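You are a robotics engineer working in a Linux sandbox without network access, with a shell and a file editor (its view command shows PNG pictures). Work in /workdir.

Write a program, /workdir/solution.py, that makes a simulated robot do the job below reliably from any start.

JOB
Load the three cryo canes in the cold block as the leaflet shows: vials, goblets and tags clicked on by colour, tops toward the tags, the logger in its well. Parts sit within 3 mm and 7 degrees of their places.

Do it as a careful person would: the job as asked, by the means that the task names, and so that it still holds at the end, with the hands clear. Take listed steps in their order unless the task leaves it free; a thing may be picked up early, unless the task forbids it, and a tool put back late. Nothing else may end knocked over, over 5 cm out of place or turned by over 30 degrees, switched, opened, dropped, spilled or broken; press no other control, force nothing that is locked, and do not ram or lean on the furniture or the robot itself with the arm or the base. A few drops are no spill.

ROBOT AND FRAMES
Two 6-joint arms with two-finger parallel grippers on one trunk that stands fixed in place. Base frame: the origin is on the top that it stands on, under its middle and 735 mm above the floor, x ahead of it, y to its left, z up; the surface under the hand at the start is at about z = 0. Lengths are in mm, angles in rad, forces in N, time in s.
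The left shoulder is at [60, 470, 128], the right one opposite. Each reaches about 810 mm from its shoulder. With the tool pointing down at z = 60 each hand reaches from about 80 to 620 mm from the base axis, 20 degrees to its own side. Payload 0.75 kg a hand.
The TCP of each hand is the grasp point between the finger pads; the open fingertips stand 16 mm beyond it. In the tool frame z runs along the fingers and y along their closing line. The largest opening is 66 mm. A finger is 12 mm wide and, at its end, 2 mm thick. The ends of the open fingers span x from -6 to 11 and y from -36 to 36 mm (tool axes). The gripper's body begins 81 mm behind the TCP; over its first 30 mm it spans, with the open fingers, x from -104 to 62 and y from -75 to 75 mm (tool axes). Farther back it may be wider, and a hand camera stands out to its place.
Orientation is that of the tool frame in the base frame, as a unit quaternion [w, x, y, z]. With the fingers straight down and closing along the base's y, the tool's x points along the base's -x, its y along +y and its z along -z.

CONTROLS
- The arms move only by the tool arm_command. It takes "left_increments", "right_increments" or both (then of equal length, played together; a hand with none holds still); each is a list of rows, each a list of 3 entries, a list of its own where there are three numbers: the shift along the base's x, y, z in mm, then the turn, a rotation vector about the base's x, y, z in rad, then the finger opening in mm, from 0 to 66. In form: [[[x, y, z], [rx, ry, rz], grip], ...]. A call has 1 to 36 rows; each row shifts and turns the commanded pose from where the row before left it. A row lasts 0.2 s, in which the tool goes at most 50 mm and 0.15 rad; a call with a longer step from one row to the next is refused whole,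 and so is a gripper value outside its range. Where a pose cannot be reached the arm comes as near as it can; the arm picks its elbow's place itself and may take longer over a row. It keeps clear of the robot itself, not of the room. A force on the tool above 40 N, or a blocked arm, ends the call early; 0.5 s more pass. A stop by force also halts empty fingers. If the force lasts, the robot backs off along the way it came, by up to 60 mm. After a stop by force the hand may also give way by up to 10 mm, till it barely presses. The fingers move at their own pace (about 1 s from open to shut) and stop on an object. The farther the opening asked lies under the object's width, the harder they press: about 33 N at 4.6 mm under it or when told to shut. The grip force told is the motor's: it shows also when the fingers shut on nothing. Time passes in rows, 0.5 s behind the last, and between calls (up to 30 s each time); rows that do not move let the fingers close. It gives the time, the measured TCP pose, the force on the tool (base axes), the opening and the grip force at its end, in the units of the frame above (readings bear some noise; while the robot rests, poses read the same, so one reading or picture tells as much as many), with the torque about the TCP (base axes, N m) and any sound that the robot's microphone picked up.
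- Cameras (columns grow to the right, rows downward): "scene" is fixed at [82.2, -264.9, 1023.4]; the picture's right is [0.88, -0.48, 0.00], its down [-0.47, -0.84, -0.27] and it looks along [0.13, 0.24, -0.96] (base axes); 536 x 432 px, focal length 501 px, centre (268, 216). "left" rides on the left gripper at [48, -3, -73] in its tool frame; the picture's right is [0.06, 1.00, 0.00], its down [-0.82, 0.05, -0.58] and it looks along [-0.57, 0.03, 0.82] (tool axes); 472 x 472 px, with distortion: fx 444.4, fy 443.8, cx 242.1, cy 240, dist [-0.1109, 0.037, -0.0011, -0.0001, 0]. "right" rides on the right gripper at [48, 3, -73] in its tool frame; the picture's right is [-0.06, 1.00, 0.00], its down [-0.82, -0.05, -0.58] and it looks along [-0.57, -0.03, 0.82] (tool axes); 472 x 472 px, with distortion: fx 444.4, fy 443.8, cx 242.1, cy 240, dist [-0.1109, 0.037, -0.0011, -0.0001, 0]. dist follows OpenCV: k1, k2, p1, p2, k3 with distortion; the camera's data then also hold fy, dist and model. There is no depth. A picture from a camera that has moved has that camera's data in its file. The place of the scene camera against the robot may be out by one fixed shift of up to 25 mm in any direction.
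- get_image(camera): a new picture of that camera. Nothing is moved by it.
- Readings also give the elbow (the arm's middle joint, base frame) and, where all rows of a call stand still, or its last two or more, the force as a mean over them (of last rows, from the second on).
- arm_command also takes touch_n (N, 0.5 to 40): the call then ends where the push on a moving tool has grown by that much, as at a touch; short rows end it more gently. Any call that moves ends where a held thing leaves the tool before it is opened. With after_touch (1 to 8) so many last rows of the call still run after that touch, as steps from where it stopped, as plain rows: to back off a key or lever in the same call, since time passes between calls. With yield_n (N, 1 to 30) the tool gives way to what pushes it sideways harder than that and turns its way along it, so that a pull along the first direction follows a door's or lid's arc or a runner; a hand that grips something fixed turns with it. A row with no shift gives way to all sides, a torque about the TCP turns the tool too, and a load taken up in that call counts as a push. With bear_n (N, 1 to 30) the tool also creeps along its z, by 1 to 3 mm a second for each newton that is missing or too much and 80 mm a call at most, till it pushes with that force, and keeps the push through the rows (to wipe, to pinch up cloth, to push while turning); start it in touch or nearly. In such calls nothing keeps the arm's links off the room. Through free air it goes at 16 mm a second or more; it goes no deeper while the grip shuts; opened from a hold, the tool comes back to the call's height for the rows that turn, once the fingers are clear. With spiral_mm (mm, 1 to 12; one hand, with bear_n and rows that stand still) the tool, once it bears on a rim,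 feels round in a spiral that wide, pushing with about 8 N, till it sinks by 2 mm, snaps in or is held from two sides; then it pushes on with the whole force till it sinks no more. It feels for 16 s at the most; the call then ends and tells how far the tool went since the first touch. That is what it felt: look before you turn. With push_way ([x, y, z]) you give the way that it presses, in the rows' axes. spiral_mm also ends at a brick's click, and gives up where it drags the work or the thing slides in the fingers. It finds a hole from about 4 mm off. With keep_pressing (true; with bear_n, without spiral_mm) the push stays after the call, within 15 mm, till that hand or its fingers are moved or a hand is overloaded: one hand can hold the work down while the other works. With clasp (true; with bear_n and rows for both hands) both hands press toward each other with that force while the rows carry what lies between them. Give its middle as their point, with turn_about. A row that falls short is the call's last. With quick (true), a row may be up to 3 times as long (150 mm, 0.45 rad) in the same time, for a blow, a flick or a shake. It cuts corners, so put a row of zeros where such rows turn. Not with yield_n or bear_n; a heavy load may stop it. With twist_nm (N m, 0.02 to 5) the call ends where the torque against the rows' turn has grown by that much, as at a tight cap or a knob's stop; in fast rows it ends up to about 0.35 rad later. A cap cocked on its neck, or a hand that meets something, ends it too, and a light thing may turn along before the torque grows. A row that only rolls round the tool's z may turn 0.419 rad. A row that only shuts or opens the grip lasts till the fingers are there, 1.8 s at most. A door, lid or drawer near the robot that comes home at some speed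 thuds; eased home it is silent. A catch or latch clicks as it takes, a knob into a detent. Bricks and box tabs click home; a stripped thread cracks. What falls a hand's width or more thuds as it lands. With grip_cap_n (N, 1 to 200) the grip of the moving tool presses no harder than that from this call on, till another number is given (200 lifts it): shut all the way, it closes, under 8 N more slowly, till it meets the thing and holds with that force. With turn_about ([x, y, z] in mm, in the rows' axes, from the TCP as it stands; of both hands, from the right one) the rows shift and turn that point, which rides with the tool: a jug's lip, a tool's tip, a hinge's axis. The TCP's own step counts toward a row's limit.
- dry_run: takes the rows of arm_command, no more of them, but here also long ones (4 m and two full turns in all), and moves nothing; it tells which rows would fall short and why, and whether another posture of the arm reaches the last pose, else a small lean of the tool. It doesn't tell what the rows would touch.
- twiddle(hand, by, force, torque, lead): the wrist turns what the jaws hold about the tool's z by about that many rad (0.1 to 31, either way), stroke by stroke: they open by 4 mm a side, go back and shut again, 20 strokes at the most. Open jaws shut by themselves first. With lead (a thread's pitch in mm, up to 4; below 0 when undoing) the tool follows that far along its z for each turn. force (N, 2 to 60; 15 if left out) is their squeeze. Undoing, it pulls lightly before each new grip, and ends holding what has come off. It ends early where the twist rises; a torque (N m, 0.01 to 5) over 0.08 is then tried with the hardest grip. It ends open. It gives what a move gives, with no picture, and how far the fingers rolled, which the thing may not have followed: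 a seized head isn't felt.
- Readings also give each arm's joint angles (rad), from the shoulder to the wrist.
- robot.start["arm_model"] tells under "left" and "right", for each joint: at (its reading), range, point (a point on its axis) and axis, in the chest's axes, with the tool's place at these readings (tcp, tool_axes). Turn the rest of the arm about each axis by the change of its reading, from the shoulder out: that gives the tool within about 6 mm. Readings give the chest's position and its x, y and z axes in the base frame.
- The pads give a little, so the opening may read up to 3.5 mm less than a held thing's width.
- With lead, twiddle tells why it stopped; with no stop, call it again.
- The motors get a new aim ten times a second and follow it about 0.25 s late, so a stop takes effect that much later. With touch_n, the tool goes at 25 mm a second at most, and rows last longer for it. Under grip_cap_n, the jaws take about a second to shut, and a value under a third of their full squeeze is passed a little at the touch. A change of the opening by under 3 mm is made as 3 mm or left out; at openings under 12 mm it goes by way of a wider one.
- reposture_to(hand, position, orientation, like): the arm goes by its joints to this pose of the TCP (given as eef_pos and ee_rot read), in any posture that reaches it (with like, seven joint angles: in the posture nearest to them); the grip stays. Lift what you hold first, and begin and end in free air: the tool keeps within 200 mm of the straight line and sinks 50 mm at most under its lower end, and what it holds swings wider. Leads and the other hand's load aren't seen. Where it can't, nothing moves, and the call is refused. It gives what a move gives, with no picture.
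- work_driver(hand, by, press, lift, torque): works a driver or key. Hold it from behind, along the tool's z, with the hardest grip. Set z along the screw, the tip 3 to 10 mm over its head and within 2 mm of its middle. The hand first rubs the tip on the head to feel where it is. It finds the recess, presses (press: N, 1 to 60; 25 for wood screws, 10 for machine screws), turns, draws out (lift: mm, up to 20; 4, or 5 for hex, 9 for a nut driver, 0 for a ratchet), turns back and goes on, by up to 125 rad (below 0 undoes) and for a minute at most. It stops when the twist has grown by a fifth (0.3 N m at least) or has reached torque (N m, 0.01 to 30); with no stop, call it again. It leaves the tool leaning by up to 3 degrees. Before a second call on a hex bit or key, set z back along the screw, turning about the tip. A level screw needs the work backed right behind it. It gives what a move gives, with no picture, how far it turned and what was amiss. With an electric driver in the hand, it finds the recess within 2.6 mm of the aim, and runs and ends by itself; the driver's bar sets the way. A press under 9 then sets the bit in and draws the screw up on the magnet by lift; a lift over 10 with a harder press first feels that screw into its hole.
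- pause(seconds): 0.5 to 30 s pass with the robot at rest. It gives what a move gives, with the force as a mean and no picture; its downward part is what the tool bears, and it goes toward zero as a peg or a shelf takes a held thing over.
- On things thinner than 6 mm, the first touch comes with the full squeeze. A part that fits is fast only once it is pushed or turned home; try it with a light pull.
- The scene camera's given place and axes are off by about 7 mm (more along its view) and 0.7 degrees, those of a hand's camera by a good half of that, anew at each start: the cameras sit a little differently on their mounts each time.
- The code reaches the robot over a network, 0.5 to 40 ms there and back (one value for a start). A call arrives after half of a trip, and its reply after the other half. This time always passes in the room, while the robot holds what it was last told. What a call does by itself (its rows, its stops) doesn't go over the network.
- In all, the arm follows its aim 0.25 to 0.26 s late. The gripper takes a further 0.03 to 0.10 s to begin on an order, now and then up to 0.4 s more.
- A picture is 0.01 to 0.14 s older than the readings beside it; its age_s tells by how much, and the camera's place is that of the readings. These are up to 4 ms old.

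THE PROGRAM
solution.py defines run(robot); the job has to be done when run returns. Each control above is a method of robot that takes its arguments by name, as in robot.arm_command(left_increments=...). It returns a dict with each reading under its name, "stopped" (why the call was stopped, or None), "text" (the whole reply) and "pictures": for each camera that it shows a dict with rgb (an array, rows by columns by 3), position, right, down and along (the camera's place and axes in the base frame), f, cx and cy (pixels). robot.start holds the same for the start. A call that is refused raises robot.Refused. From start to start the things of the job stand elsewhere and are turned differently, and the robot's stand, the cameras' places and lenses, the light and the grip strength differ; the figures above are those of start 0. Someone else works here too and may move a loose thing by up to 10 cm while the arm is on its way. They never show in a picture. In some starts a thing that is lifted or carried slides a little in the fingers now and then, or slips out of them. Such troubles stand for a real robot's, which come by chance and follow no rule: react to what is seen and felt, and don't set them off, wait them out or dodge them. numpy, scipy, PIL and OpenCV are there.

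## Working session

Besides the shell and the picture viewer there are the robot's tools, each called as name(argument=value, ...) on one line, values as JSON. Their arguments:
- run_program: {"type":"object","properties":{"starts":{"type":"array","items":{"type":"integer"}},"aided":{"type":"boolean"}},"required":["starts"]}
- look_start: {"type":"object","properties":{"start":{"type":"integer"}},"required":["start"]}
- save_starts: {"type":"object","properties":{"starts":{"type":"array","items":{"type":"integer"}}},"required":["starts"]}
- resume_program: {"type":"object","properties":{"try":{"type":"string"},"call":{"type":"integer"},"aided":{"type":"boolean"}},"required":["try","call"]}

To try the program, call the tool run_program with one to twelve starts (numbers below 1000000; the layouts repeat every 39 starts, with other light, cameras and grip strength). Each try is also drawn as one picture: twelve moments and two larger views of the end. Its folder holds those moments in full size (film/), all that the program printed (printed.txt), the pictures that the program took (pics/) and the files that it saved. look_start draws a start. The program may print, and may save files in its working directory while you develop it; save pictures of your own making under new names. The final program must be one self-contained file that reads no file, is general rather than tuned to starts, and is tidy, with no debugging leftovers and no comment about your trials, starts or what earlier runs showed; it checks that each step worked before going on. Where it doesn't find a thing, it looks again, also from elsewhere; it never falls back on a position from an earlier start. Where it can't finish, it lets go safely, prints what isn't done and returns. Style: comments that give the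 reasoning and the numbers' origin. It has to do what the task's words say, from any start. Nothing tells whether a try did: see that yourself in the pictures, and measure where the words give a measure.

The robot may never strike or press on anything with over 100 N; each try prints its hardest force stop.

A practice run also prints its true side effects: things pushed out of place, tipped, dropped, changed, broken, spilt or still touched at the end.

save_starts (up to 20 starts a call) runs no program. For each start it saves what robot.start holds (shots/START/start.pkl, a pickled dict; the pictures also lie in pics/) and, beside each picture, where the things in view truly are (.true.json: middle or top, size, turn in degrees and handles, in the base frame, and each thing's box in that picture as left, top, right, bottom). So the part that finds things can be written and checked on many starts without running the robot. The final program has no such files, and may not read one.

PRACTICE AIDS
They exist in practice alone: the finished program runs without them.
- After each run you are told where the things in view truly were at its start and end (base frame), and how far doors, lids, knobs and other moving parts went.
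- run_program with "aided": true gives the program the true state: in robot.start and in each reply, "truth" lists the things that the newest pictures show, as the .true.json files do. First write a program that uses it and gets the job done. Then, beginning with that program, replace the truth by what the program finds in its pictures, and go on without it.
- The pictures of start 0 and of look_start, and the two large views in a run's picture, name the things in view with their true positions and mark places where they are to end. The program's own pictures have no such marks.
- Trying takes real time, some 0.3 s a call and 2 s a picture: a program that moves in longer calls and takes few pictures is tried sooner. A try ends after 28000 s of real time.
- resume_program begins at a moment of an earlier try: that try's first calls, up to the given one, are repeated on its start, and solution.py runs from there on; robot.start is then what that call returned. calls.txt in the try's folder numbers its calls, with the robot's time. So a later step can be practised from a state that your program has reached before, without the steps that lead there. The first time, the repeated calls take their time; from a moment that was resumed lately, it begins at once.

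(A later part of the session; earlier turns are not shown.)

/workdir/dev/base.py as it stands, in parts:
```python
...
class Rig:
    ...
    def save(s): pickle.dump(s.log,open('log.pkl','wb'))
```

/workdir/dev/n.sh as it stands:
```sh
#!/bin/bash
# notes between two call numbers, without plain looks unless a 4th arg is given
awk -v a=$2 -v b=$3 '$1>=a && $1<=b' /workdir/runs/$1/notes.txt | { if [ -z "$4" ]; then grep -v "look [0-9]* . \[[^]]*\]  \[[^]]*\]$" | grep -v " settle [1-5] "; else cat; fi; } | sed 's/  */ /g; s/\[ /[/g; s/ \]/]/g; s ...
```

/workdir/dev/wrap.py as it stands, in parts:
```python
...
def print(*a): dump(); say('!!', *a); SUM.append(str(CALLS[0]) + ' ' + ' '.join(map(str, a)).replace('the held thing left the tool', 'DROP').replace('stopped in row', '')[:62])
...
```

```bash
cd /workdir; sed -n 1,330p src/80_job.py
```

```text
# ---------------------------------------------------------------- the job

CARRY = 64.0  # the lowest point of hand and load travels above the standing logger, the tallest part
SUPPLY = {'cane': (325, -225), 'vial': (314, 290), 'goblet': (325, -340), 'tag': (400, 130), 'logger': (410, -90)}
# Height over its seat at which a part cannot yet touch: that of rim, prongs, stud or well, and 4 mm.
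ENTRY = {'cane': 7.0, 'vial': 12.0, 'goblet': 12.0, 'tag': 12.0, 'logger': 15.5}
# A part that comes to rest so much higher than its seat is perched on one of those.
PERCHED = {'cane': 1.8, 'vial': 2.5, 'goblet': 2.5, 'tag': 2.8, 'logger': 5.0}
# Readings of force, which hold some 4 N of friction: a touch, and a push for a clip of up to 25 N.
TOUCH, FIRM = 8.0, 34.0
RELAY_COST = 4.0
TRIES = 12  # moves that a seat may take
# How much wider than the part the fingers may be opened, from narrow to wide, and what each costs.
TAKING = ((3, 6.0), (6, 1.5), (9, 0.5), (13, 0.0))
RELEASING = ((3, 3.0), (6, 1.5), (9, 0.5), (13, 0.0))
# How far a seat may be from where it seems, in the hand's frame. One camera leaves most doubt along x.
OFFSETS = np.array(list(itertools.product(np.linspace(-3, 3, 25), np.linspace(-1, 1, 9), [0])))
LIKELY = np.exp(-0.5 * np.sum((OFFSETS / [1.4, 0.6, 1]) ** 2, axis=1))
JAWS = np.array([[-8.0, 0, 0], [8.0, 0, 0]])


class Plan:
    """An arm's grip on a part, with the part's pose and the opening where it is taken and where it is let go."""

    def __init__(self, cost, part, arm, grip, width, start, opening, end, release):
        self.cost, self.part, self.arm, self.grip, self.width = cost, part, arm, grip, width
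        self.start, self.opening, self.end, self.release = start, opening, end, release


class Job:
    def __init__(self, robot):
        self.robot = robot
        self.arms = [Arm(robot, name) for name in SIDES]
        self.seats = leaflet_steps()
        self.bench = None
        self.busy = None  # the arm that is not parked
        self.troubled = False
        self.failures = []  # poses of the hand in which taking a part went wrong
        self.taken_at = None  # where the part in the fingers lay
        self.probed = None  # the last place of a loss for which the seat there has been looked into

    # -------- getting ready

    def picture(self, camera):
        return Picture(self.robot.get_image(camera=camera)['pictures'][camera])

    def seat_camera(self, arm):
        """Park the arm, and measure how its camera sits on the hand."""
        tries = [find_mount(Picture(self.robot.start['pictures'][arm.name]), arm.first_tcp, arm.first_opening)]
        arm.anchor(self.parking(arm))
        if tries[0][0] < 0.8:
            tries.append(find_mount(self.picture(arm.name), chain(arm.side, arm.q)[0], arm.opening))
        arm.mount = max(tries, key=lambda t: t[0])[1]

    def overviews(self):
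        """Pictures of the whole bench and the doubt in each camera's turn: the fixed one, then a raised hand's."""
        yield self.picture('scene'), 0.6
        for arm, y in itertools.product(self.arms[::-1], (300, 130)):
            arm.anchor(joints_for(arm.side, pose((200, -arm.side * y, 270), hand_turn(0, np.radians(-12)))))
            picture = self.picture(arm.name)
            picture.pose = chain(arm.side, arm.q)[0] @ TIP @ arm.mount
            arm.anchor(self.parking(arm))
            yield picture, 2.5

    def prepare(self):
        for arm in self.arms:
            self.seat_camera(arm)
        for picture, degrees in self.overviews():
            picture.hide_robot()
            score, kit = find_kit(picture, degrees)
            if score < 0.5:
                continue
            calibration = Calibration(inverse(kit), spread((14, 14, 2), (0.15, 0.15, 0.7)) * (degrees / 0.6))
            self.bench = Bench(self.robot, calibration, find_leaflet(picture))
            for arm in self.arms:
                arm.calibration = calibration
            # Each arm first sees its end of the block from well above, which brings it to about 1 mm.
            views = [[self.view(np.array([x, y, MAT_TOP]), [arm]) for x in (260, 380)]
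                     for arm, y in zip(self.arms, (160, -160))]
            if all(any(view and view.located for view in pair) for pair in views):
                return
            self.park(self.busy)
        raise Trouble('it was not found')

    @staticmethod
    def parking(arm):
        return joints_for(arm.side, pose((300, shoulder(arm.side)[1], 230), hand_turn(0)))

    # -------- moving about

    def hull(self, arm, opening=None):
        """Points of the hand and its load, in the hand's frame."""
        points = [finger_points(arm.opening if opening is None else opening), BODY_POINTS]
        return np.concatenate(points + ([apply(arm.hold, outline_points(arm.load))] if arm.load else []))

    def lifted(self, arm, hand, level=CARRY):
        """The hand's pose raised so that nothing of it is lower than that level."""
        return raised(hand, max(0.0, level - apply(hand, self.hull(arm))[:, 2].min()))

    def route(self, arm, goal):
        """Postures that lead to the goal and keep clear of everything, or None."""
        start, end, hull, obstacles = arm.hand(), arm.posture(goal), self.hull(arm), self.bench.obstacles()
        if end is None:
            return None
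        count = int(max(np.linalg.norm(gap(goal, start)[:3]) / 35, np.abs(end - arm.q).max() / 0.11)) + 2
        shares = (1 - np.cos(np.linspace(0, np.pi, int(1.3 * count) + 1)[1:])) / 2
        root, least = arm.root(), min(4.0, clearance(apply(start, hull), obstacles) - 1)
        for rise, tuck in ((0, 0), (25, 0), (0, 50), (50, 50), (50, 120), (120, 120), (60, -40), (140, 0)):
            postures = []
            for share in shares:
                hand = arm.hand(arm.q + share * (end - arm.q))
                bow = np.sin(np.pi * share)
                hand[2, 3] = start[2, 3] + share * (goal[2, 3] - start[2, 3])
                hand = raised(self.lifted(arm, hand), rise * bow)
                hand[:2, 3] += tuck * bow * unit(root[:2] - hand[:2, 3])
                postures.append(arm.posture(hand))
                if postures[-1] is None or clearance(apply(hand, hull), obstacles, 20) < least + 8 * bow:
                    break
            else:
                if arm.allows(postures):
                    return postures
        return None

    def travel(self, arm, goal):
        """Rise to the carrying height and go to a pose at least as high; the other arm makes way first."""
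        if self.busy not in (None, arm):
            self.park(self.busy)
        self.busy = arm
        self.rise(arm)
        postures = self.route(arm, goal)
        if postures is None:
            raise Trouble(f'no free way for the {arm.name} arm')
        arm.follow(postures)

    def rise(self, arm):
        above = self.lifted(arm, arm.hand())
        if above[2, 3] > arm.hand()[2, 3] + 3:
            arm.slide(above)

    def park(self, arm):
        self.travel(arm, arm.hand(self.parking(arm)))
        self.busy = None

    # -------- searching

    def view(self, point, arms, distance=290.0):
        """Look at a point from as nearly above as one of the arms can; returns the picture, if one could."""
        for arm in sorted(arms, key=lambda arm: np.linalg.norm(arm.root() - point)):
            away = point - arm.root()
            for lean, turn in itertools.product((-25, -12, 0, 15, 30), (0, 40, -40, 90, -90, 150, -150)):
                hand = pose(turn=hand_turn(np.arctan2(away[1], away[0]) + np.radians(turn), np.radians(lean)))
                camera = hand @ arm.mount
                hand[:3, 3] = point - camera[:3, 3] - distance * camera[:3, 2]
                if (comfortable(arm.posture(hand))
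                        and clearance(apply(hand, self.hull(arm, 66)), self.bench.obstacles()) > 25
                        and arm.allows_pose(hand, 66)):
                    arm.grip = 66.0
                    self.travel(arm, hand)
                    return self.bench.look(arm)
        return None

    def sweep(self, near, enough, reach=np.inf, distance=290.0):
        """Look over what has not been seen of the bench, outward from near, till enough() says so."""
        distances = np.linalg.norm(CELLS[:, :2] - near, axis=1)
        while (self.bench.unseen & (distances < reach)).any() and not enough():
            unseen = CELLS[self.bench.unseen & (distances < reach)]
            wanted = np.exp(-np.linalg.norm(unseen[:, :2] - near, axis=1) / 80)
            point = unseen[((np.linalg.norm(unseen[:, None] - unseen, axis=2) < 75) @ wanted).argmax()]
            self.bench.unseen &= np.linalg.norm(CELLS - point, axis=1) > 45
            self.view(point, self.arms, distance)

    def search(self, kind, colour):
        """The loose parts of this kind; they are looked for where they come, where one went missing, then all over."""
        def count():
            return sum((part.kind, part.colour) == (kind, colour) for part in self.bench.parts)

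        near = self.bench.lost.get((kind, colour), SUPPLY[kind])
        self.sweep(near, lambda: count() >= STOCK[kind, colour], reach=170)
        for distance in (290.0, 220.0):
            self.sweep(near, lambda: self.bench.loose(kind, colour), distance=distance)
            if self.bench.loose(kind, colour):
                return self.bench.loose(kind, colour)
            self.bench.unseen[:] = True
        raise Trouble('it was not found')

    # -------- planning

    def pose_cost(self, arm, hand, width, openings, obstacles):
        """Cost of a hand's pose at a part that wide, and the best of the openings there; inf if it won't do."""
        def crowding(opening, enough):
            points = apply(hand, finger_points(opening))
            if clearance(points, obstacles, 3) < 0.3:
                return np.inf
            # With the fingers a little higher, what counts is the room beside them, not that under them.
            return 0.35 * (enough - min(clearance(points + [0, 0, up], obstacles, enough) for up in (1.5, 15))) ** 2

        postures = [arm.posture(hand), arm.posture(raised(hand, max(20.0, CARRY + 15 - hand[2, 3])))]
        if not all(comfortable(q) for q in postures):
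            return np.inf, None
        cost = max(np.maximum(0, 1 - np.minimum(q - PLAN_LOWEST, PLAN_HIGHEST - q) / 0.3).sum() for q in postures)
        cost += 4 * crowding(width, 3)
        if cost == np.inf or min(clearance(apply(raised(hand, up), BODY_POINTS), obstacles) for up in (0, 40)) < 8:
            return np.inf, None
        # The fingers pass through the narrower openings on their way.
        best = np.inf, None
        for gap_mm, extra in openings:
            crowded = crowding(width + gap_mm, 4)
            if crowded == np.inf:
                break
            best = min(best, (cost + extra + crowded, width + gap_mm), key=lambda b: b[0])
        return best

    def setback(self, hand):
        """A grip that went wrong is dearer next time, and so, by less, is any other grip there."""
        offs = [gap(hand, failed) for failed in self.failures]
        return sum((np.linalg.norm(off[:3]) < 25) + 2.5 * (np.linalg.norm(off * [1, 1, 1, 25, 25, 25]) < 8)
                   for off in offs)

    def plan(self, part, goals, without=None, limit=np.inf):
        """A cheap way for either arm to take the part to one of the goals, or None if there is none under limit."""
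        obstacles = self.bench.obstacles(without or part)

        def lean_cost(hand):
            return (np.degrees(np.arccos(np.clip(-hand[2, 2], -1, 1))) / 16) ** 2

        def best_twin(arm, poses, grip, width, taking, limit):
            root = arm.root()
            options = []
            for at in poses:
                hand = at @ grip
                if hand[2, 2] < -0.6:
                    # Of equals, take the one in which the camera looks away from the shoulder.
                    facing = unit(hand[:2, 3] - root[:2]) @ hand[:2, 0]
                    options.append((lean_cost(hand) + 0.15 * (1 + facing) + (taking and self.setback(hand)), at))
            best = limit, None, None
            for floor, at in sorted(options, key=lambda option: option[0]):
                if floor < best[0]:
                    cost, opening = self.pose_cost(arm, at @ grip, width, TAKING if taking else RELEASING, obstacles)
                    if floor + cost < best[0] and arm.allows_pose(at @ grip, opening):
                        best = floor + cost, at, opening
            return best

        starts = twins(part, part.pose, (0, -12, 12, -24, 24))
        ends = [at for goal in goals for at in twins(part, goal)]
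        ranked = []
        for grip, width, cost in grips(part):
            leans = [min(lean_cost(at @ grip) for at in poses) for poses in (starts[:2], ends[:2] + ends[-2:])]
            if max(leans) < 11:
                ranked.append((cost + sum(leans), leans[1], cost, grip, width))
        best = Plan(limit, *[None] * 8)
        for floor, put_floor, cost, grip, width in sorted(ranked, key=lambda r: r[0]):
            for arm in self.arms:
                if floor + 0.5 < best.cost:
                    extra = cost + 0.3 * (arm is not self.busy)
                    take, start, opening = best_twin(arm, starts, grip, width, True, best.cost - extra - put_floor)
                    if start is not None:
                        put, end, release = best_twin(arm, ends, grip, width, False, best.cost - extra - take)
                        if end is not None:
                            best = Plan(extra + take + put, part, arm, grip, width, start, opening, end, release)
        return best if best.arm else None

    def nearest_arm(self, point):
        return min(self.arms, key=lambda arm: np.linalg.norm(arm.root() - point))

    def rests(self, part, arms):
        """Poses at a free place from which the part is easier to take.

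        A tag or the logger is stood up there if it can be; one that is upturned has to lie first.
        """
        if part.kind == 'cane':
            return [pose((RACK_X, RACK[part.colour], RAIL_TOP), rot_z(yaw)) for yaw in (0, np.pi)]
        place = self.bench.free_place(part, [arm.root() for arm in arms])
        standing = [pose(place + [0, 0, -part.shape.bounds[0, 2]])] if part.kind in ('tag', 'logger') else []
        if standing and part.pose[2, 2] > 0.7:
            return standing
        return standing + [part.laid(place + [0, 0, part.radius], heading) for heading in np.radians(range(0, 360, 45))]

    def relay(self, part, seat):
        """The cheapest way to a place of rest, with the cost of going on to the seat from there, or None."""
        best, onward = None, []
        for rest in self.rests(part, [self.nearest_arm(at[:3, 3]) for at in (part.pose, seat.pose)]):
            second = self.plan(Part(part.kind, part.colour, rest), [seat.pose], without=part)
            onward.append((RELAY_COST + (second.cost if second else 50), rest))
        for cost, rest in sorted(onward, key=lambda option: option[0]):
            first = self.plan(part, [rest])
            if first:
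                first.cost += cost
                best = cheapest([best, first])
            if best and best.cost < cost + 4:
                break
        return best

    def choose(self, seat):
        """The next move for this seat, and whether it ends there or at a place of rest."""
        parts = self.search(seat.kind, seat.colour)
        # One that has fallen on the block may be in the way of others.
        if seat.tries < TRIES / 2:
            parts = [part for part in parts if part.pose[2, 3] > BLOCK_TOP] or parts
        parts.sort(key=lambda part: np.linalg.norm(part.pose[:3, 3] - seat.pose[:3, 3]))
        direct = None
        for part in parts:
            direct = self.plan(part, [seat.pose], limit=direct.cost if direct else np.inf) or direct
        if direct and direct.cost < RELAY_COST + 2:
            return direct, True
        for part in parts:
            best = cheapest([direct, self.relay(part, seat)])
            if best:
                return best, best is direct
        # There is no room for the fingers, so a loose neighbour has to make way.
        for other in self.bench.parts:
            points = apply(other.pose, outline_points(other))
            if not other.seat and any(part.shape.distance(apply(inverse(part.pose), points), 15).min() < 15
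                                      for part in parts if part is not other):
                aside = self.plan(other, self.rests(other, [self.nearest_arm(other.pose[:3, 3])]))
                if aside:
                    return aside, False
        for part in parts:
            self.bench.forget(part)
        raise Trouble('no hand can get at it')

    # -------- taking a part and putting it down

    def lookout(self, plan):
        """The hand's pose over the part, drawn back or raised so that the camera has all of the part in view."""
        arm, hand = plan.arm, plan.start @ plan.grip
        for up, share in ((0, 1), (20, 0.5), (30, 0), (55, 1), (55, 0)):
            above = raised(self.lifted(arm, hand), up)
            camera = above @ arm.mount
```

```bash
cd /workdir; sed -n 331,640p src/80_job.py; ls runs/019_start24; cat runs/019_start24/printed.txt | tail -50
```

```text
            ray = camera[:3, :3] @ [0, -0.2, 1]
            above[:3, 3] += share * (hand[:3, 3] - camera[:3, 3] - ray * (hand[2, 3] - camera[2, 3]) / ray[2])
            if (comfortable(arm.posture(above)) and arm.allows_pose(above, 66)
                    and clearance(apply(above, self.hull(arm, 66)), self.bench.obstacles()) > 10):
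                return above
        return self.lifted(arm, hand)

    def approach(self, plan):
        """Go over the part and look at it, till the plan for it holds still; returns that plan."""
        part, goal = plan.part, plan.end
        for _ in range(4):
            arm = plan.arm
            arm.grip = 66.0
            self.travel(arm, self.lookout(plan))
            self.bench.look(arm, part)
            if part not in self.bench.parts:
                raise Trouble('it is no longer where it was')
            plan = self.plan(part, [goal])
            if plan is None:
                raise Trouble('it lies otherwise than it seemed')
            way = gap(self.lookout(plan), arm.hand())
            if plan.arm is arm and part.grain < 0.55 and np.linalg.norm(way * [1, 1, 0.3, 40, 40, 40]) < 15:
                return plan
        raise Trouble('it could not be made out')

    def take(self, plan):
        part, arm = plan.part, plan.arm

        def aim():
            if part not in self.bench.parts:
                raise Trouble('it is no longer where it was')
            start = rolled_like(part, resting(part, self.bench.bodies(part)), plan.start)
            if np.linalg.norm(gap(start, plan.start) * [1, 1, 1, 25, 25, 25]) > 8:
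                raise Trouble('it lies otherwise than it seemed')
            return start @ plan.grip

        arm.set_grip(plan.opening)
        arm.slide(self.lifted(arm, aim()))
        arm.slide(raised(aim(), 16))
        self.bench.look(arm, part)
        hand = aim()
        arm.slide(raised(hand, 9))
        arm.settle(raised(hand, 9), JAWS, 1.3)
        arm.slide(hand, step=5)
        arm.settle(hand, JAWS, 2.2, tries=3, height=1.6)
        arm.set_grip(0)
        self.bench.parts.remove(part)
        # The fingers push the part to their middle and turn it square to them.
        hold = inverse(arm.hand()) @ hand @ inverse(plan.grip)
        arm.load, arm.width, self.taken_at = part, plan.width, plan.start
        arm.hold = pose(hold[:3, 3] * [1, 0, 1], inverse(plan.grip)[:3, :3])
        if not arm.holds():
            raise Trouble('the fingers did not close on it')
        arm.slide(raised(arm.hand(), 14), step=5)

    def watch(self, arm, focus=None):
        """Look, and make sure that the load is still in the fingers."""
        self.bench.look(arm, focus)
        if not arm.holds():
            raise Trouble('it slipped out of the fingers')

    def insert(self, plan, seat):
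        """Bring the load over its seat, trim it there by sight, let it down and press it home."""
        arm, part, cane = plan.arm, plan.part, seat.on and seat.on.part
        marks = part.ends()[:1] if abs(plan.end[2, part.long_axis]) > 0.7 else part.ends()

        def aim(height=0.0, offset=(0, 0, 0)):
            return raised(rolled_like(part, seat.pose, plan.end) @ inverse(arm.hold) @ pose(offset), height)

        self.travel(arm, self.lifted(arm, aim()))
        self.watch(arm, cane)
        chances = LIKELY.copy()
        for attempt in range(6):
            if clearance(apply(aim(2), finger_points(arm.width)), self.bench.obstacles(), 3) < 0:
                raise Trouble('it has slid in the fingers')
            offset = OFFSETS[chances.argmax()]
            arm.slide(aim(ENTRY[part.kind] + 1, offset), step=8)
            for _ in range(2):
                self.watch(arm, cane)
                arm.settle(aim(ENTRY[part.kind], offset), apply(arm.hold, marks), 0.8)
            arm.slide(aim(0, offset), step=3, free=False, rest=2)
            arm.press(TOUCH)
            miss = (arm.hand() @ arm.hold)[:3, 3] - seat.pose[:3, 3]
            excess = arm.hand()[2, 3] - aim()[2, 3] - PERCHED[part.kind]
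            # A part that has slid down in the fingers seems a little perched, so it gets its push as well.
            if cane and excess < (1.0 if attempt >= 2 else 0):
                arm.press_home(FIRM)
            if arm.clicked or excess < 0:
                return
            # The chamfers would have led it in from about 1.3 mm, so the seat is not where it came down.
            landed = miss[:2] @ arm.hand()[:2, :2]
            chances *= 1 - 0.95 * np.exp(-(np.linalg.norm(OFFSETS[:, :2] - landed, axis=1) / 1.3) ** 4)
            self.watch(arm, cane)
            arm.relax()
        raise Trouble('it did not go into its place')

    def let_go(self, arm, opening, seat=None):
        part = arm.load
        part.pose, part.grain = arm.hand() @ arm.hold, 1.0
        if seat:
            seat.occupy(part, arm.clicked)
        arm.load = None
        self.bench.parts.append(part)
        arm.set_grip(opening)
        arm.slide(raised(arm.hand(), 15), step=6, free=False)
        self.rise(arm)
        arm.set_grip(66)
        return part

    def lay_down(self, arm, rest, opening):
        self.travel(arm, self.lifted(arm, rest @ inverse(arm.hold)))
        self.watch(arm)
        arm.slide(raised(rest @ inverse(arm.hold), 8))
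        arm.slide(rest @ inverse(arm.hold), step=3, free=False, rest=2)
        arm.press(TOUCH - 1)
        self.bench.look(arm, self.let_go(arm, opening))

    def confirm(self, seat):
        """With the hand over the seat, see that the part is in it and that its cane has stayed."""
        part, cane = seat.part, seat.on and seat.on.part
        picture = self.bench.look(self.busy, cane or part)
        if self.bench.check(picture, part) is None and not seat.clicked:
            self.bench.forget(part)
        if cane:
            self.bench.check(picture, cane)
        if not seat.part:
            raise Trouble('it is not in its place')

    def tamp(self, seat):
        """Press a part that lies in its seat with the shut fingers, which cannot slip on it as a grip can."""
        top = pose(seat.pose[:3, 3] + [0, 0, 7 if seat.kind == 'tag' else TUBE_RADIUS])
        arm, obstacles = self.nearest_arm(top[:3, 3]), self.bench.obstacles(seat.part)
        # The fingertips' edge lies across the lane, so that it does not glance off a tube.
        hands = [top @ pose(turn=rot_x(lean) @ hand_turn(yaw))
                 for lean in np.radians((0, -10, 10, -20, 20)) for yaw in (0, np.pi)]
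        hand = min(hands, key=lambda hand: self.pose_cost(arm, hand, 0, [(0, 0)], obstacles)[0] + 10 * hand[2, 2])
        arm.grip = 66.0
        self.travel(arm, self.lifted(arm, hand))
        self.bench.look(arm, seat.on.part)
        arm.set_grip(0)
        arm.clicked = False
        try:
            for _ in range(2):
                if not arm.clicked:
                    arm.slide(raised(hand, 8), step=8)
                    arm.settle(raised(hand, 7), JAWS, 1.2)
                    arm.slide(hand, step=3, free=False, rest=2)
                    arm.press(TOUCH)
                    arm.press_home(FIRM)
        finally:
            seat.clicked = arm.clicked
        self.rise(arm)
        if not seat.clicked:
            # It may lie on an end stop, which no push cures, so it is to be taken out and put in anew.
            seat.vacate()
            raise Trouble('it did not click')

    # -------- the whole job

    def recover(self):
        """After any trouble: lift the hand clear, and lay down what it still holds."""
        arm = self.busy
        if arm is None or not self.troubled:
            return
        arm.relax()
        if arm.load and not arm.holds():
            arm.load.pose = arm.hand() @ arm.hold
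            self.bench.forget(arm.load)
            arm.load = None
        if not arm.load:
            arm.set_grip(min(66.0, arm.opening + 8))
        if self.lifted(arm, arm.hand())[2, 3] > arm.hand()[2, 3] + 15:
            arm.slide(raised(arm.hand(), 15), step=6, free=False)
        self.rise(arm)
        if arm.load:
            self.lay_down(arm, *self.way_out(arm))
        self.troubled = False

    def way_out(self, arm):
        """A pose of rest that the arm can reach as it holds its load, else the one it came from; and the opening."""
        part, obstacles = arm.load, self.bench.obstacles()
        part.pose = arm.hand() @ arm.hold
        options = [(30.0, self.taken_at, arm.width + 6)]
        for rest, up in itertools.product(self.rests(part, [arm]), (0, 2, 4)):
            for at in twins(part, raised(rest, up)):
                hand = at @ inverse(arm.hold)
                if hand[2, 2] < -0.6:
                    cost, opening = self.pose_cost(arm, hand, arm.width, RELEASING, obstacles)
                    options.append((cost + up + 10 * (1 + hand[2, 2]), at, opening))
        return min(options, key=lambda option: option[0])[1:]

    def fell_in(self, seat):
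        """Whether the part that went missing near its seat lies in it."""
        part, place = Part(seat.kind, seat.colour, seat.pose), self.bench.lost.get((seat.kind, seat.colour))
        if place is None or place is self.probed or np.linalg.norm(place - seat.pose[:2, 3]) > 15:
            return False
        self.bench.parts = [other for other in self.bench.parts if other.seat or other.shape is not part.shape
                            or np.linalg.norm(other.pose[:2, 3] - seat.pose[:2, 3]) > 15]
        plan = self.plan(part, [seat.pose])
        if plan:
            plan.arm.grip = 66.0
            self.travel(plan.arm, self.lifted(plan.arm, plan.end @ plan.grip))
            self.bench.add(part)
            seat.occupy(part, False)
            self.attempt(seat, self.confirm, seat)
        self.probed = self.bench.lost[seat.kind, seat.colour]
        return seat.part is not None

    def advance(self, seat):
        """One move toward filling the seat."""
        if seat.part:
            return self.tamp(seat)
        if self.fell_in(seat):
            return
        self.recover()
        plan, direct = self.choose(seat)
        try:
            plan = self.approach(plan)
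            self.take(plan)
        except Trouble:
            self.failures.append(plan.start @ plan.grip)
            raise
        if not direct:
            return self.lay_down(plan.arm, plan.end, plan.release)
        plan.arm.clicked = False
        try:
            self.insert(plan, seat)
        except Trouble:
            # What has clicked is fast on its cane, whatever stopped the arm after that.
            if not (seat.on and plan.arm.clicked):
                raise
        self.let_go(plan.arm, plan.release, seat)
        self.confirm(seat)

    def attempt(self, name, step, *arguments):
        """Do a step from a safe state; returns whether it went through."""
        try:
            self.recover()
            step(*arguments)
        except (Trouble, self.robot.Refused) as trouble:
            print(f'{name}: {trouble}')
            self.troubled = True
            return False
        return True

    def fill(self, seats):
        """Always work on the first of these seats that is not done, then look all of them over."""
        for _ in range(4):
            while seat := next((seat for seat in seats if not seat.done and seat.tries < TRIES
                                and (seat.on is None or seat.on.part)), None):
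                seat.tries += 1
                self.attempt(seat, self.advance, seat)
            filled = [seat.part for seat in seats]
            if self.attempt('looking over the block', self.inspect) and filled == [seat.part for seat in seats]:
                return

    def inspect(self):
        """Look over the block; whatever is not in its seat counts as loose again."""
        for y in (120, -80):
            picture = self.view(np.array([250.0, y, BLOCK_TOP]), self.arms, 230.0)
            for seat in self.seats:
                if picture and seat.part:
                    self.bench.check(picture, seat.part)

    def withdraw(self):
        """Leave the hands empty and clear of everything."""
        if any(self.attempt('withdrawing', lambda: self.busy and self.park(self.busy)) for _ in range(3)):
            return
        arm = self.busy
        if arm.load:
            # No place of rest could be reached, so the load is let down on whatever is under it.
            self.robot.arm_command(**{arm.name + '_increments': [[[0, 0, -8], [0, 0, 0], 0]] * 20}, touch_n=10)
            opening = min(66.0, arm.opening + 10)
            self.robot.arm_command(**{arm.name + '_increments': [[[0, 0, 0], [0, 0, 0], opening]]
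                                      + [[[0, 0, 10], [0, 0, 0], opening]] * 8})

    def work(self):
        if any(self.attempt('finding the kit', self.prepare) for _ in range(3)):
            self.fill(self.seats[:len(LANES)])
            self.fill(self.seats)
            self.withdraw()
        for seat in self.seats:
            if not seat.part:
                print(f'Not done: the {seat} is not in its place.')
            elif not seat.done:
                print(f'Not done: the {seat} lies in its place, but was not heard to click.')


def cheapest(plans):
    return min((plan for plan in plans if plan), key=lambda plan: plan.cost, default=None)


def run(robot):
    Job(robot).work()
calls.txt
film.png
log.pkl
notes.txt
printed.txt
solution.py
state_1216.pkl
state_1224.pkl
state_1291.pkl
state_1348.pkl
state_1403.pkl
state_1460.pkl
state_1569.pkl
state_1678.pkl
real 1569 cpu 118 calls 1678 ['1216 green goblet no. 2: it did not click', '1224 green goblet no. 2: it lies otherwise than it seemed', '1291 green goblet no. 2: it did not click', '1348 green goblet no. 2: it did not click', '1403 green goblet no. 2: it did not click', '1460 green goblet no. 2: it did not click', '1569 green tag: the right arm  1 (right hand): the force on the too', '1678 Not done: the green goblet no. 2 is not in its place.']
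```

```bash
cd /workdir; cat dev/wrap.py; sed -n 1185,1200p runs/019_start24/calls.txt | cut -c1-250; W=200 dev/n.sh 019_start24 1120 1160 all
```

```text
import pickle, time, traceback, sys, builtins
np.set_printoptions(precision=1, suppress=True, linewidth=250)
LOG = []; LASTPIC = [None]; NOTES = open('notes.txt', 'w'); CALLS = [0]; CLOCK = [0]; SUM = []; DY = [0]; LOOKS = [0]
def say(*a): builtins.print(CALLS[0], *a, file=NOTES, flush=True)
JOB = []; DUMPS = [0]
class Dump(pickle.Pickler):
    def persistent_id(s, o):
        if isinstance(o, type) and globals().get(o.__name__) is o and o.__module__ == Job.__module__: return ('g', o.__name__)
        if o is KIT or o is LEAFLET or o is WALLS: return ('g', 'KIT' if o is KIT else 'WALLS' if o is WALLS else 'LEAFLET')
        if isinstance(o, Recorder): return ('g', None)
        if isinstance(o, Shape): return next((('s', k) for k, v in PART_SHAPES.items() if v is o), None)
        if isinstance(o, dict) and 'pictures' in o: return ('g', None)
def dump():
    DUMPS[0] += 1
    if DUMPS[0] <= 8:
        try: Dump(open(f'state_{CALLS[0]}.pkl', 'wb')).dump(JOB[0])
        except Exception as e: say('dump failed', e)
def print(*a): dump(); say('!!', *a); SUM.append(str(CALLS[0]) + ' ' + ' '.join(map(str, a)).replace('the held thing left the tool', 'DROP').replace('stopped in row', '')[:62])
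class Recorder:
    def __init__(s, robot): s.robot = robot; s.start = robot.start; s.Refused = robot.Refused
    def __getattr__(s, name):
        def call(**k):
            r = getattr(s.robot, name)(**k); CALLS[0] += 1; CLOCK[0] = r.get('clock', CLOCK[0])
            e = {a: b for a, b in r.items() if a != 'pictures'}
            if name == 'get_image': LASTPIC[0] = e
            LOG.append(dict(kind='call', name=name, args=k, r=e, n=CALLS[0]))
            if r.get('stopped'): say('   STOPPED', r['stopped'], '|', [l for l in r['text'].split('\n') if ':' not in l or len(l) > 90])
            if r.get('heard'): say('   heard', r['heard'])
            return r
        return call
def true_of(part):
    c = [np.array(x['centre']) - [0, DY[0], 6 * (part.kind == 'cane')] - part.pose[:3, 3] for x in (LASTPIC[0] or {}).get('truth') or [] if x['name'].split()[-1] == part.kind]
    return min(c, key=np.linalg.norm) if c else ''
def hook(cls, name, after=None, before=None):
    old = getattr(cls, name)
    def new(self, *a, **k):
        pre = before(self, *a, **k) if before else None
        r = old(self, *a, **k)
        if after: after(self, r, pre, *a, **k)
        return r
    setattr(cls, name, new)
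def after_look(self, p, pre, arm, focus=None):
    before, known = pre; DY[0] = round(-self.calibration.base[1, 3] / 50) * 50
    LOG.append(dict(kind='look', name=arm.name, pose=p.pose, score=float(p.located), q=arm.q, mount=arm.mount, opening=arm.opening, n=CALLS[0], dy=DY[0],
                    parts=[(x.kind, x.colour, x.pose.copy(), bool(x.seat)) for x in self.parts], load=arm.load and (arm.load.kind, arm.load.colour, arm.load.pose.copy())))
    say('      look', LOOKS[0], arm.name[0], arm.hand()[:3, 3].round(), '' if p.located else 'UNLOCATED', gap(arm.hand(), before)[:3],
        *(['hold', round(p.load_score, 2), arm.hold[:3, 3], np.degrees(np.arcsin(arm.hold[:3, arm.load.long_axis].clip(-1, 1))), true_of(arm.load)] if arm.load else []),
        *['+%s%s' % (x, x.pose[:3, 3].round()) for x in self.parts if x not in known], *['-%s%s' % (x, x.pose[:3, 3].round()) for x in known if x not in self.parts])
    LOOKS[0] += 1
hook(Job, 'prepare', lambda self, *a: say('leaflet', self.bench.leaflet is not LEAFLET and self.bench.leaflet.pose[1, 3]))
hook(Job, '__init__', lambda self, *a: JOB.append(self))
hook(Bench, 'look', after_look, lambda self, arm, focus=None: (arm.hand(), list(self.parts)))
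hook(Arm, 'settle', lambda self, e, n, *a, **k: CALLS[0] > n and say('      settle', CALLS[0] - n, round(e, 1), gap(self.hand(), a[0])[:3]), lambda *a, **k: CALLS[0])
hook(Arm, 'send', lambda self, *a, **k: LOG.append(dict(kind='sent', name=self.name, command=self.command.copy(), q=self.q.copy(), n=CALLS[0])))
hook(Arm, 'press', lambda self, r, pre, f: say('   press', f, 'calls', CALLS[0] - pre[0], 'F', self.force, 'clicked' * self.clicked, 'moved', gap(self.hand(), pre[1])[:3], 'at', self.load and (self.hand() @ self.hold)[:3, 3]), lambda self, f: (CALLS[0], self.hand()))
hook(Bench, 'sighting', lambda self, r, pre, p, part: r[0] and say('   sighting', part, r[1] is not None and gap(r[1], part.seat.pose) * [1, 1, 1, 57, 57, 57]))
hook(Job, 'tamp', lambda self, r, pre, seat: print(seat, 'tamped', seat.clicked))
hook(Job, 'choose', lambda self, r, t, seat: say('==', seat, seat.pose[:2, 3].round(), r[0].arm.name, 'from', r[0].part.pose[:3, 3].round(), 'cost', round(r[0].cost, 1), 'direct' if r[1] else 'RELAY %s' % r[0].end[:3, 3].round(), r[0].grip[:3, 3], round(r[0].opening),
     'lean', [round(np.degrees(np.arccos(min(1, -(at @ r[0].grip)[2, 2])))) for at in (r[0].start, r[0].end)], 't', round(CLOCK[0]), round(time.process_time() - t, 1)), lambda *a: time.process_time())
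_work = work if 'work' in globals() else run
def run(robot):
    t = time.time(); c = time.process_time()
    try: _work(Recorder(robot))
    except Exception: traceback.print_exc(file=NOTES); builtins.print(traceback.format_exc()[-200:])
    finally:
        NOTES.flush(); pickle.dump(LOG, open('log.pkl', 'wb')); builtins.print('real', round(time.time() - t), 'cpu', round(time.process_time() - c), 'calls', CALLS[0], SUM[:8])
1185 640.8 s arm_command
1186 642.4 s arm_command
1187 643.9 s arm_command
1188 645.5 s arm_command
1189 647.0 s arm_command
1190 648.5 s arm_command
1191 649.7 s arm_command
1192 650.6 s arm_command
1193 652.0 s arm_command
1194 653.1 s arm_command
1195 654.5 s arm_command
1196 654.5 s get_image
1197 660.1 s arm_command
1198 660.2 s get_image
1199 662.2 s arm_command
1200 663.3 s arm_command
1123 look 87 r [435. -340. 29.] [0.2 -0.3 0.1]
1130 look 88 r [276. 75. 67.] [-0.1 -0.3 0.4] hold 0.91 [-5.7 -0. -2.5] [-82.1 -0.2 7.9] 
1132 look 89 r [278. 75. 46.] [0.1 0.3 0.3] hold 0.88 [-5.8 0.1 -2.7] [-81.8 -0.2 8.2] 
1142 settle 10 1.0 [-0.1 -1. 1.2]
1143 look 90 r [277. 74. 47.] [-0.1 0. -0.1] hold 0.75 [-6. -0.2 -3.] [-81.1 -0.3 8.9] 
1148 settle 5 0.7 [0. 0.6 -0.1]
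1150 press 8.0 calls 1 F [0.9 2.1 12.1] moved [-0.8 -1.2 -1.5] at [276.8 79.4 37.3]
1151 heard snap
1151 press 34.0 calls 1 F [0.5 3.7 17.9] clicked moved [-0. -0. -0.1] at [276.7 79.4 37.2]
1157 look 91 r [280. 73. 66.] [-0.1 -0.1 -0.2]
1157 sighting green goblet [-0. -0.8 0.4 -0.5 -0. 0.4]
1157 sighting green cane [-0.1 -0.7 -0.3 -0.1 0. 0.1]
1159 == green goblet no. 2 [277. -48.] right from [214. -348. 14.] cost 0.2 direct [2.8 0. 0.] 26 lean [0, 0] t 609 0.1
```

View /workdir/runs/019_start24/film.png

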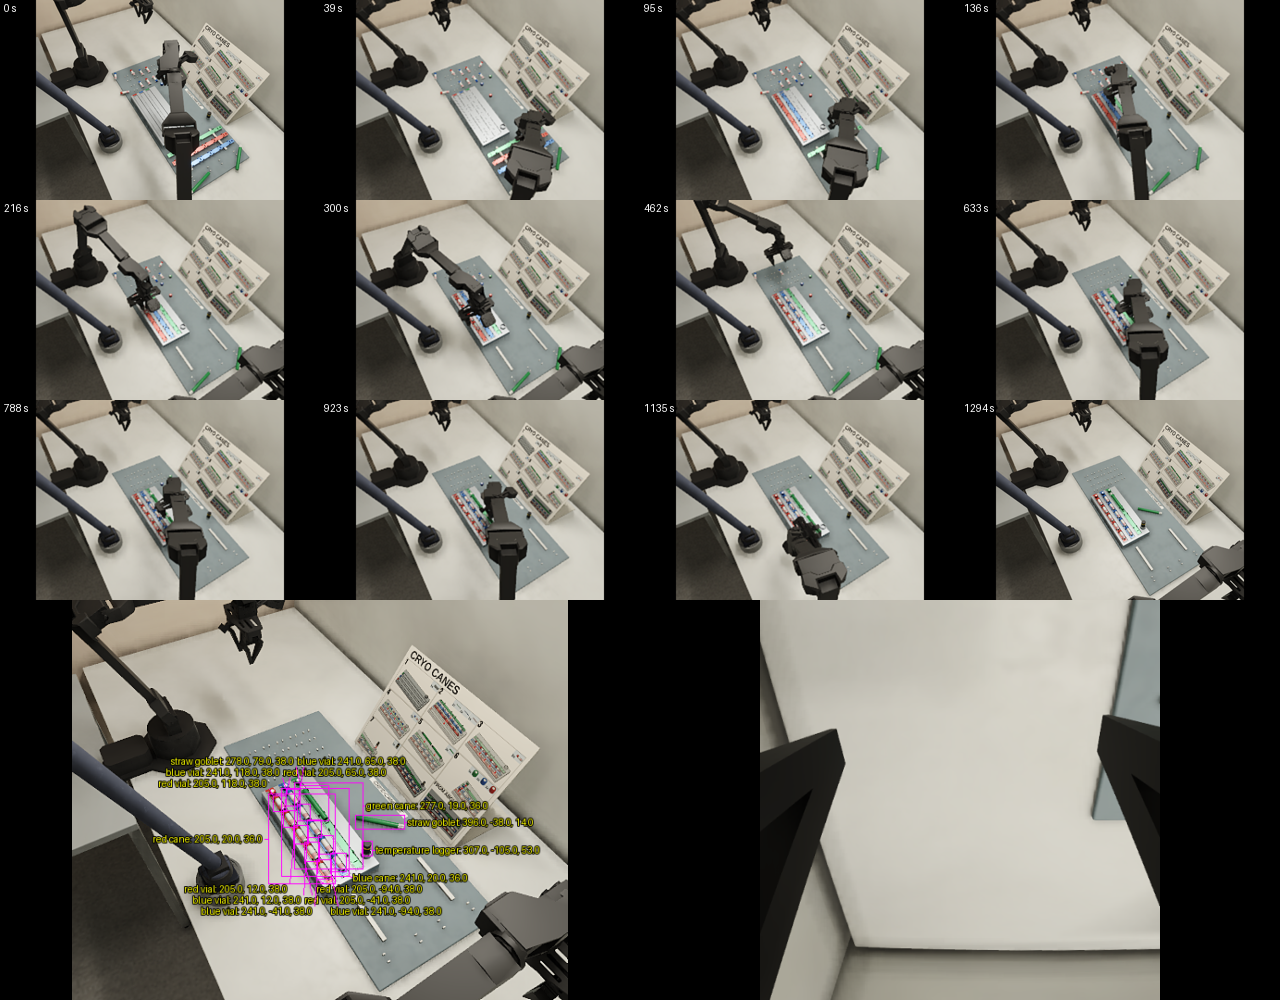

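```bash
cd /workdir; ls shots | tr '\n' ' '; ls shots/24 shots/24/pics 2>/dev/null; export OMP_NUM_THREADS=1; python - <<'E'
import pickle, numpy as np
np.set_printoptions(precision=2, suppress=True, linewidth=200)
L=pickle.load(open('runs/019_start24/log.pkl','rb'))
k=0
for e in L:
    if e['kind']=='look':
        if k>=80 and k<=105:
            print(k,e['n'],[(p[2][:3,3].round(1).tolist(), round(float(np.degrees(np.arctan2(p[2][1,2],p[2][0,2]))))) for p in e['parts'] if p[0]=='goblet'], e['load'] and (e['load'][2][:3,3], e['load'][2][:3,2]))
        k+=1
E
```

```text
0 1 10 11 12 13 14 15 16 17 18 19 2 20 21 22 23 24 25 26 27 28 29 3 30 31 32 33 34 35 36 37 38 39 4 5 6 7 8 9 shots/24:
pics
start.pkl

shots/24/pics:
000_left.json
000_left.png
000_left.true.json
000_right.json
000_right.png
000_right.true.json
000_scene.json
000_scene.png
000_scene.true.json
80 759 [([439.0, -337.2, 14.0], 40), ([213.6, -347.7, 13.6], 13)] None
81 1047 [([439.0, -337.2, 14.0], 40), ([213.6, -347.7, 13.6], 13)] None
82 1055 [([439.0, -337.2, 14.0], 40), ([213.6, -347.7, 13.6], 13)] (array([241.01, -93.35,  69.61]), array([ 0.,  1., -0.]))
83 1057 [([439.0, -337.2, 14.0], 40), ([213.6, -347.7, 13.6], 13)] (array([239.24, -92.87,  51.14]), array([0., 1., 0.]))
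84 1062 [([439.0, -337.2, 14.0], 40), ([213.6, -347.7, 13.6], 13)] (array([240.43, -93.84,  49.43]), array([ 0.,  1., -0.]))
85 1071 [([439.0, -337.2, 14.0], 40), ([213.6, -347.7, 13.6], 13)] None
86 1119 [([438.6, -336.2, 13.6], 40), ([213.6, -347.7, 13.6], 13)] None
87 1123 [([438.8, -336.0, 13.6], 40), ([213.6, -347.7, 13.6], 13)] None
88 1130 [([213.6, -347.7, 13.6], 13)] (array([275.84,  80.35,  70.21]), array([ 0.01,  1.  , -0.  ]))
89 1132 [([213.6, -347.7, 13.6], 13)] (array([277.99,  80.65,  49.32]), array([-0.  ,  1.  , -0.01]))
90 1143 [([213.6, -347.7, 13.6], 13)] (array([277.46,  79.36,  51.05]), array([ 0.  ,  1.  , -0.03]))
91 1157 [([213.6, -347.7, 13.6], 13), ([276.8, 79.7, 37.8], 90)] None
92 1163 [([199.7, -349.0, 14.2], -167), ([276.8, 79.7, 37.8], 90)] None
93 1169 [([199.2, -348.8, 14.2], -167), ([276.8, 79.7, 37.8], 90)] None
94 1178 [([276.9, 79.7, 37.8], 90)] (array([277.13, -47.02,  70.29]), array([-0.01,  1.  ,  0.04]))
95 1180 [([276.9, 79.7, 37.8], 90)] (array([278.5 , -47.08,  48.19]), array([-0.01,  1.  ,  0.07]))
96 1183 [([276.8, 79.7, 37.8], 90)] (array([277.67, -48.4 ,  48.38]), array([0.02, 1.  , 0.03]))
97 1196 [([277.0, 79.6, 37.8], 90), ([277.1, -48.4, 37.8], 90)] None
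98 1198 [([277.1, 79.3, 37.8], 90), ([277.1, -48.7, 37.8], 90)] None
99 1220 [([277.1, 79.3, 37.8], 90), ([277.6, -48.5, 37.7], 94)] None
100 1224 [([277.1, 79.3, 37.8], 90), ([278.4, -62.7, 37.8], -86)] None
101 1230 [([277.1, 79.3, 37.8], 90), ([277.1, -50.4, 38.0], 90)] None
102 1234 [([277.1, 79.3, 37.8], 90), ([277.1, -51.6, 37.8], 90)] None
103 1241 [([277.2, 79.3, 37.8], 90)] (array([279.17, -49.03,  72.89]), array([0.  , 1.  , 0.02]))
104 1243 [([277.3, 79.3, 37.8], 90)] (array([280.35, -49.19,  50.75]), array([-0.01,  1.  , -0.01]))
105 1252 [([277.3, 79.3, 37.8], 90)] (array([277.83, -48.82,  49.38]), array([-0.02,  1.  , -0.01]))
```

save_starts(starts=[24])

```text
shots/24: start.pkl, pics/000_scene.true.json, pics/000_right.true.json, pics/000_left.true.json
```

```bash
cd /workdir; export OMP_NUM_THREADS=1; python - <<'E'
import json
for cam in ('scene','right'):
    d=json.load(open(f'shots/24/pics/000_{cam}.true.json'))
    for x in (d if isinstance(d,list) else d.get('things',d)):
        if 'gob' in str(x): print(cam,x)
from PIL import Image
im=Image.open('shots/24/pics/000_scene.png'); print(im.size)
im.crop((330,290,480,432)).resize((750,710),Image.LANCZOS).save('v/a.png')
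E
```

```text
scene {'name': 'straw goblet', 'centre': [230.0, -342.0, 14.0], 'size': [118.0, 13.0, 13.0], 'yaw': 14.0, 'tilt': 11, 'foot_top_z': [7.0, 22.0], 'box': [337, 371, 377, 418]}
scene {'name': 'straw goblet', 'centre': [438.0, -337.0, 14.0], 'size': [118.0, 13.0, 13.0], 'yaw': -140.0, 'tilt': 11, 'foot_top_z': [7.0, 22.0], 'box': [431, 312, 445, 368]}
right {'name': 'straw goblet', 'centre': [230.0, -342.0, 14.0], 'size': [118.0, 13.0, 13.0], 'yaw': 14.0, 'tilt': 11, 'foot_top_z': [7.0, 22.0]}
right {'name': 'straw goblet', 'centre': [438.0, -337.0, 14.0], 'size': [118.0, 13.0, 13.0], 'yaw': -140.0, 'tilt': 11, 'foot_top_z': [7.0, 22.0]}
(536, 432)
```

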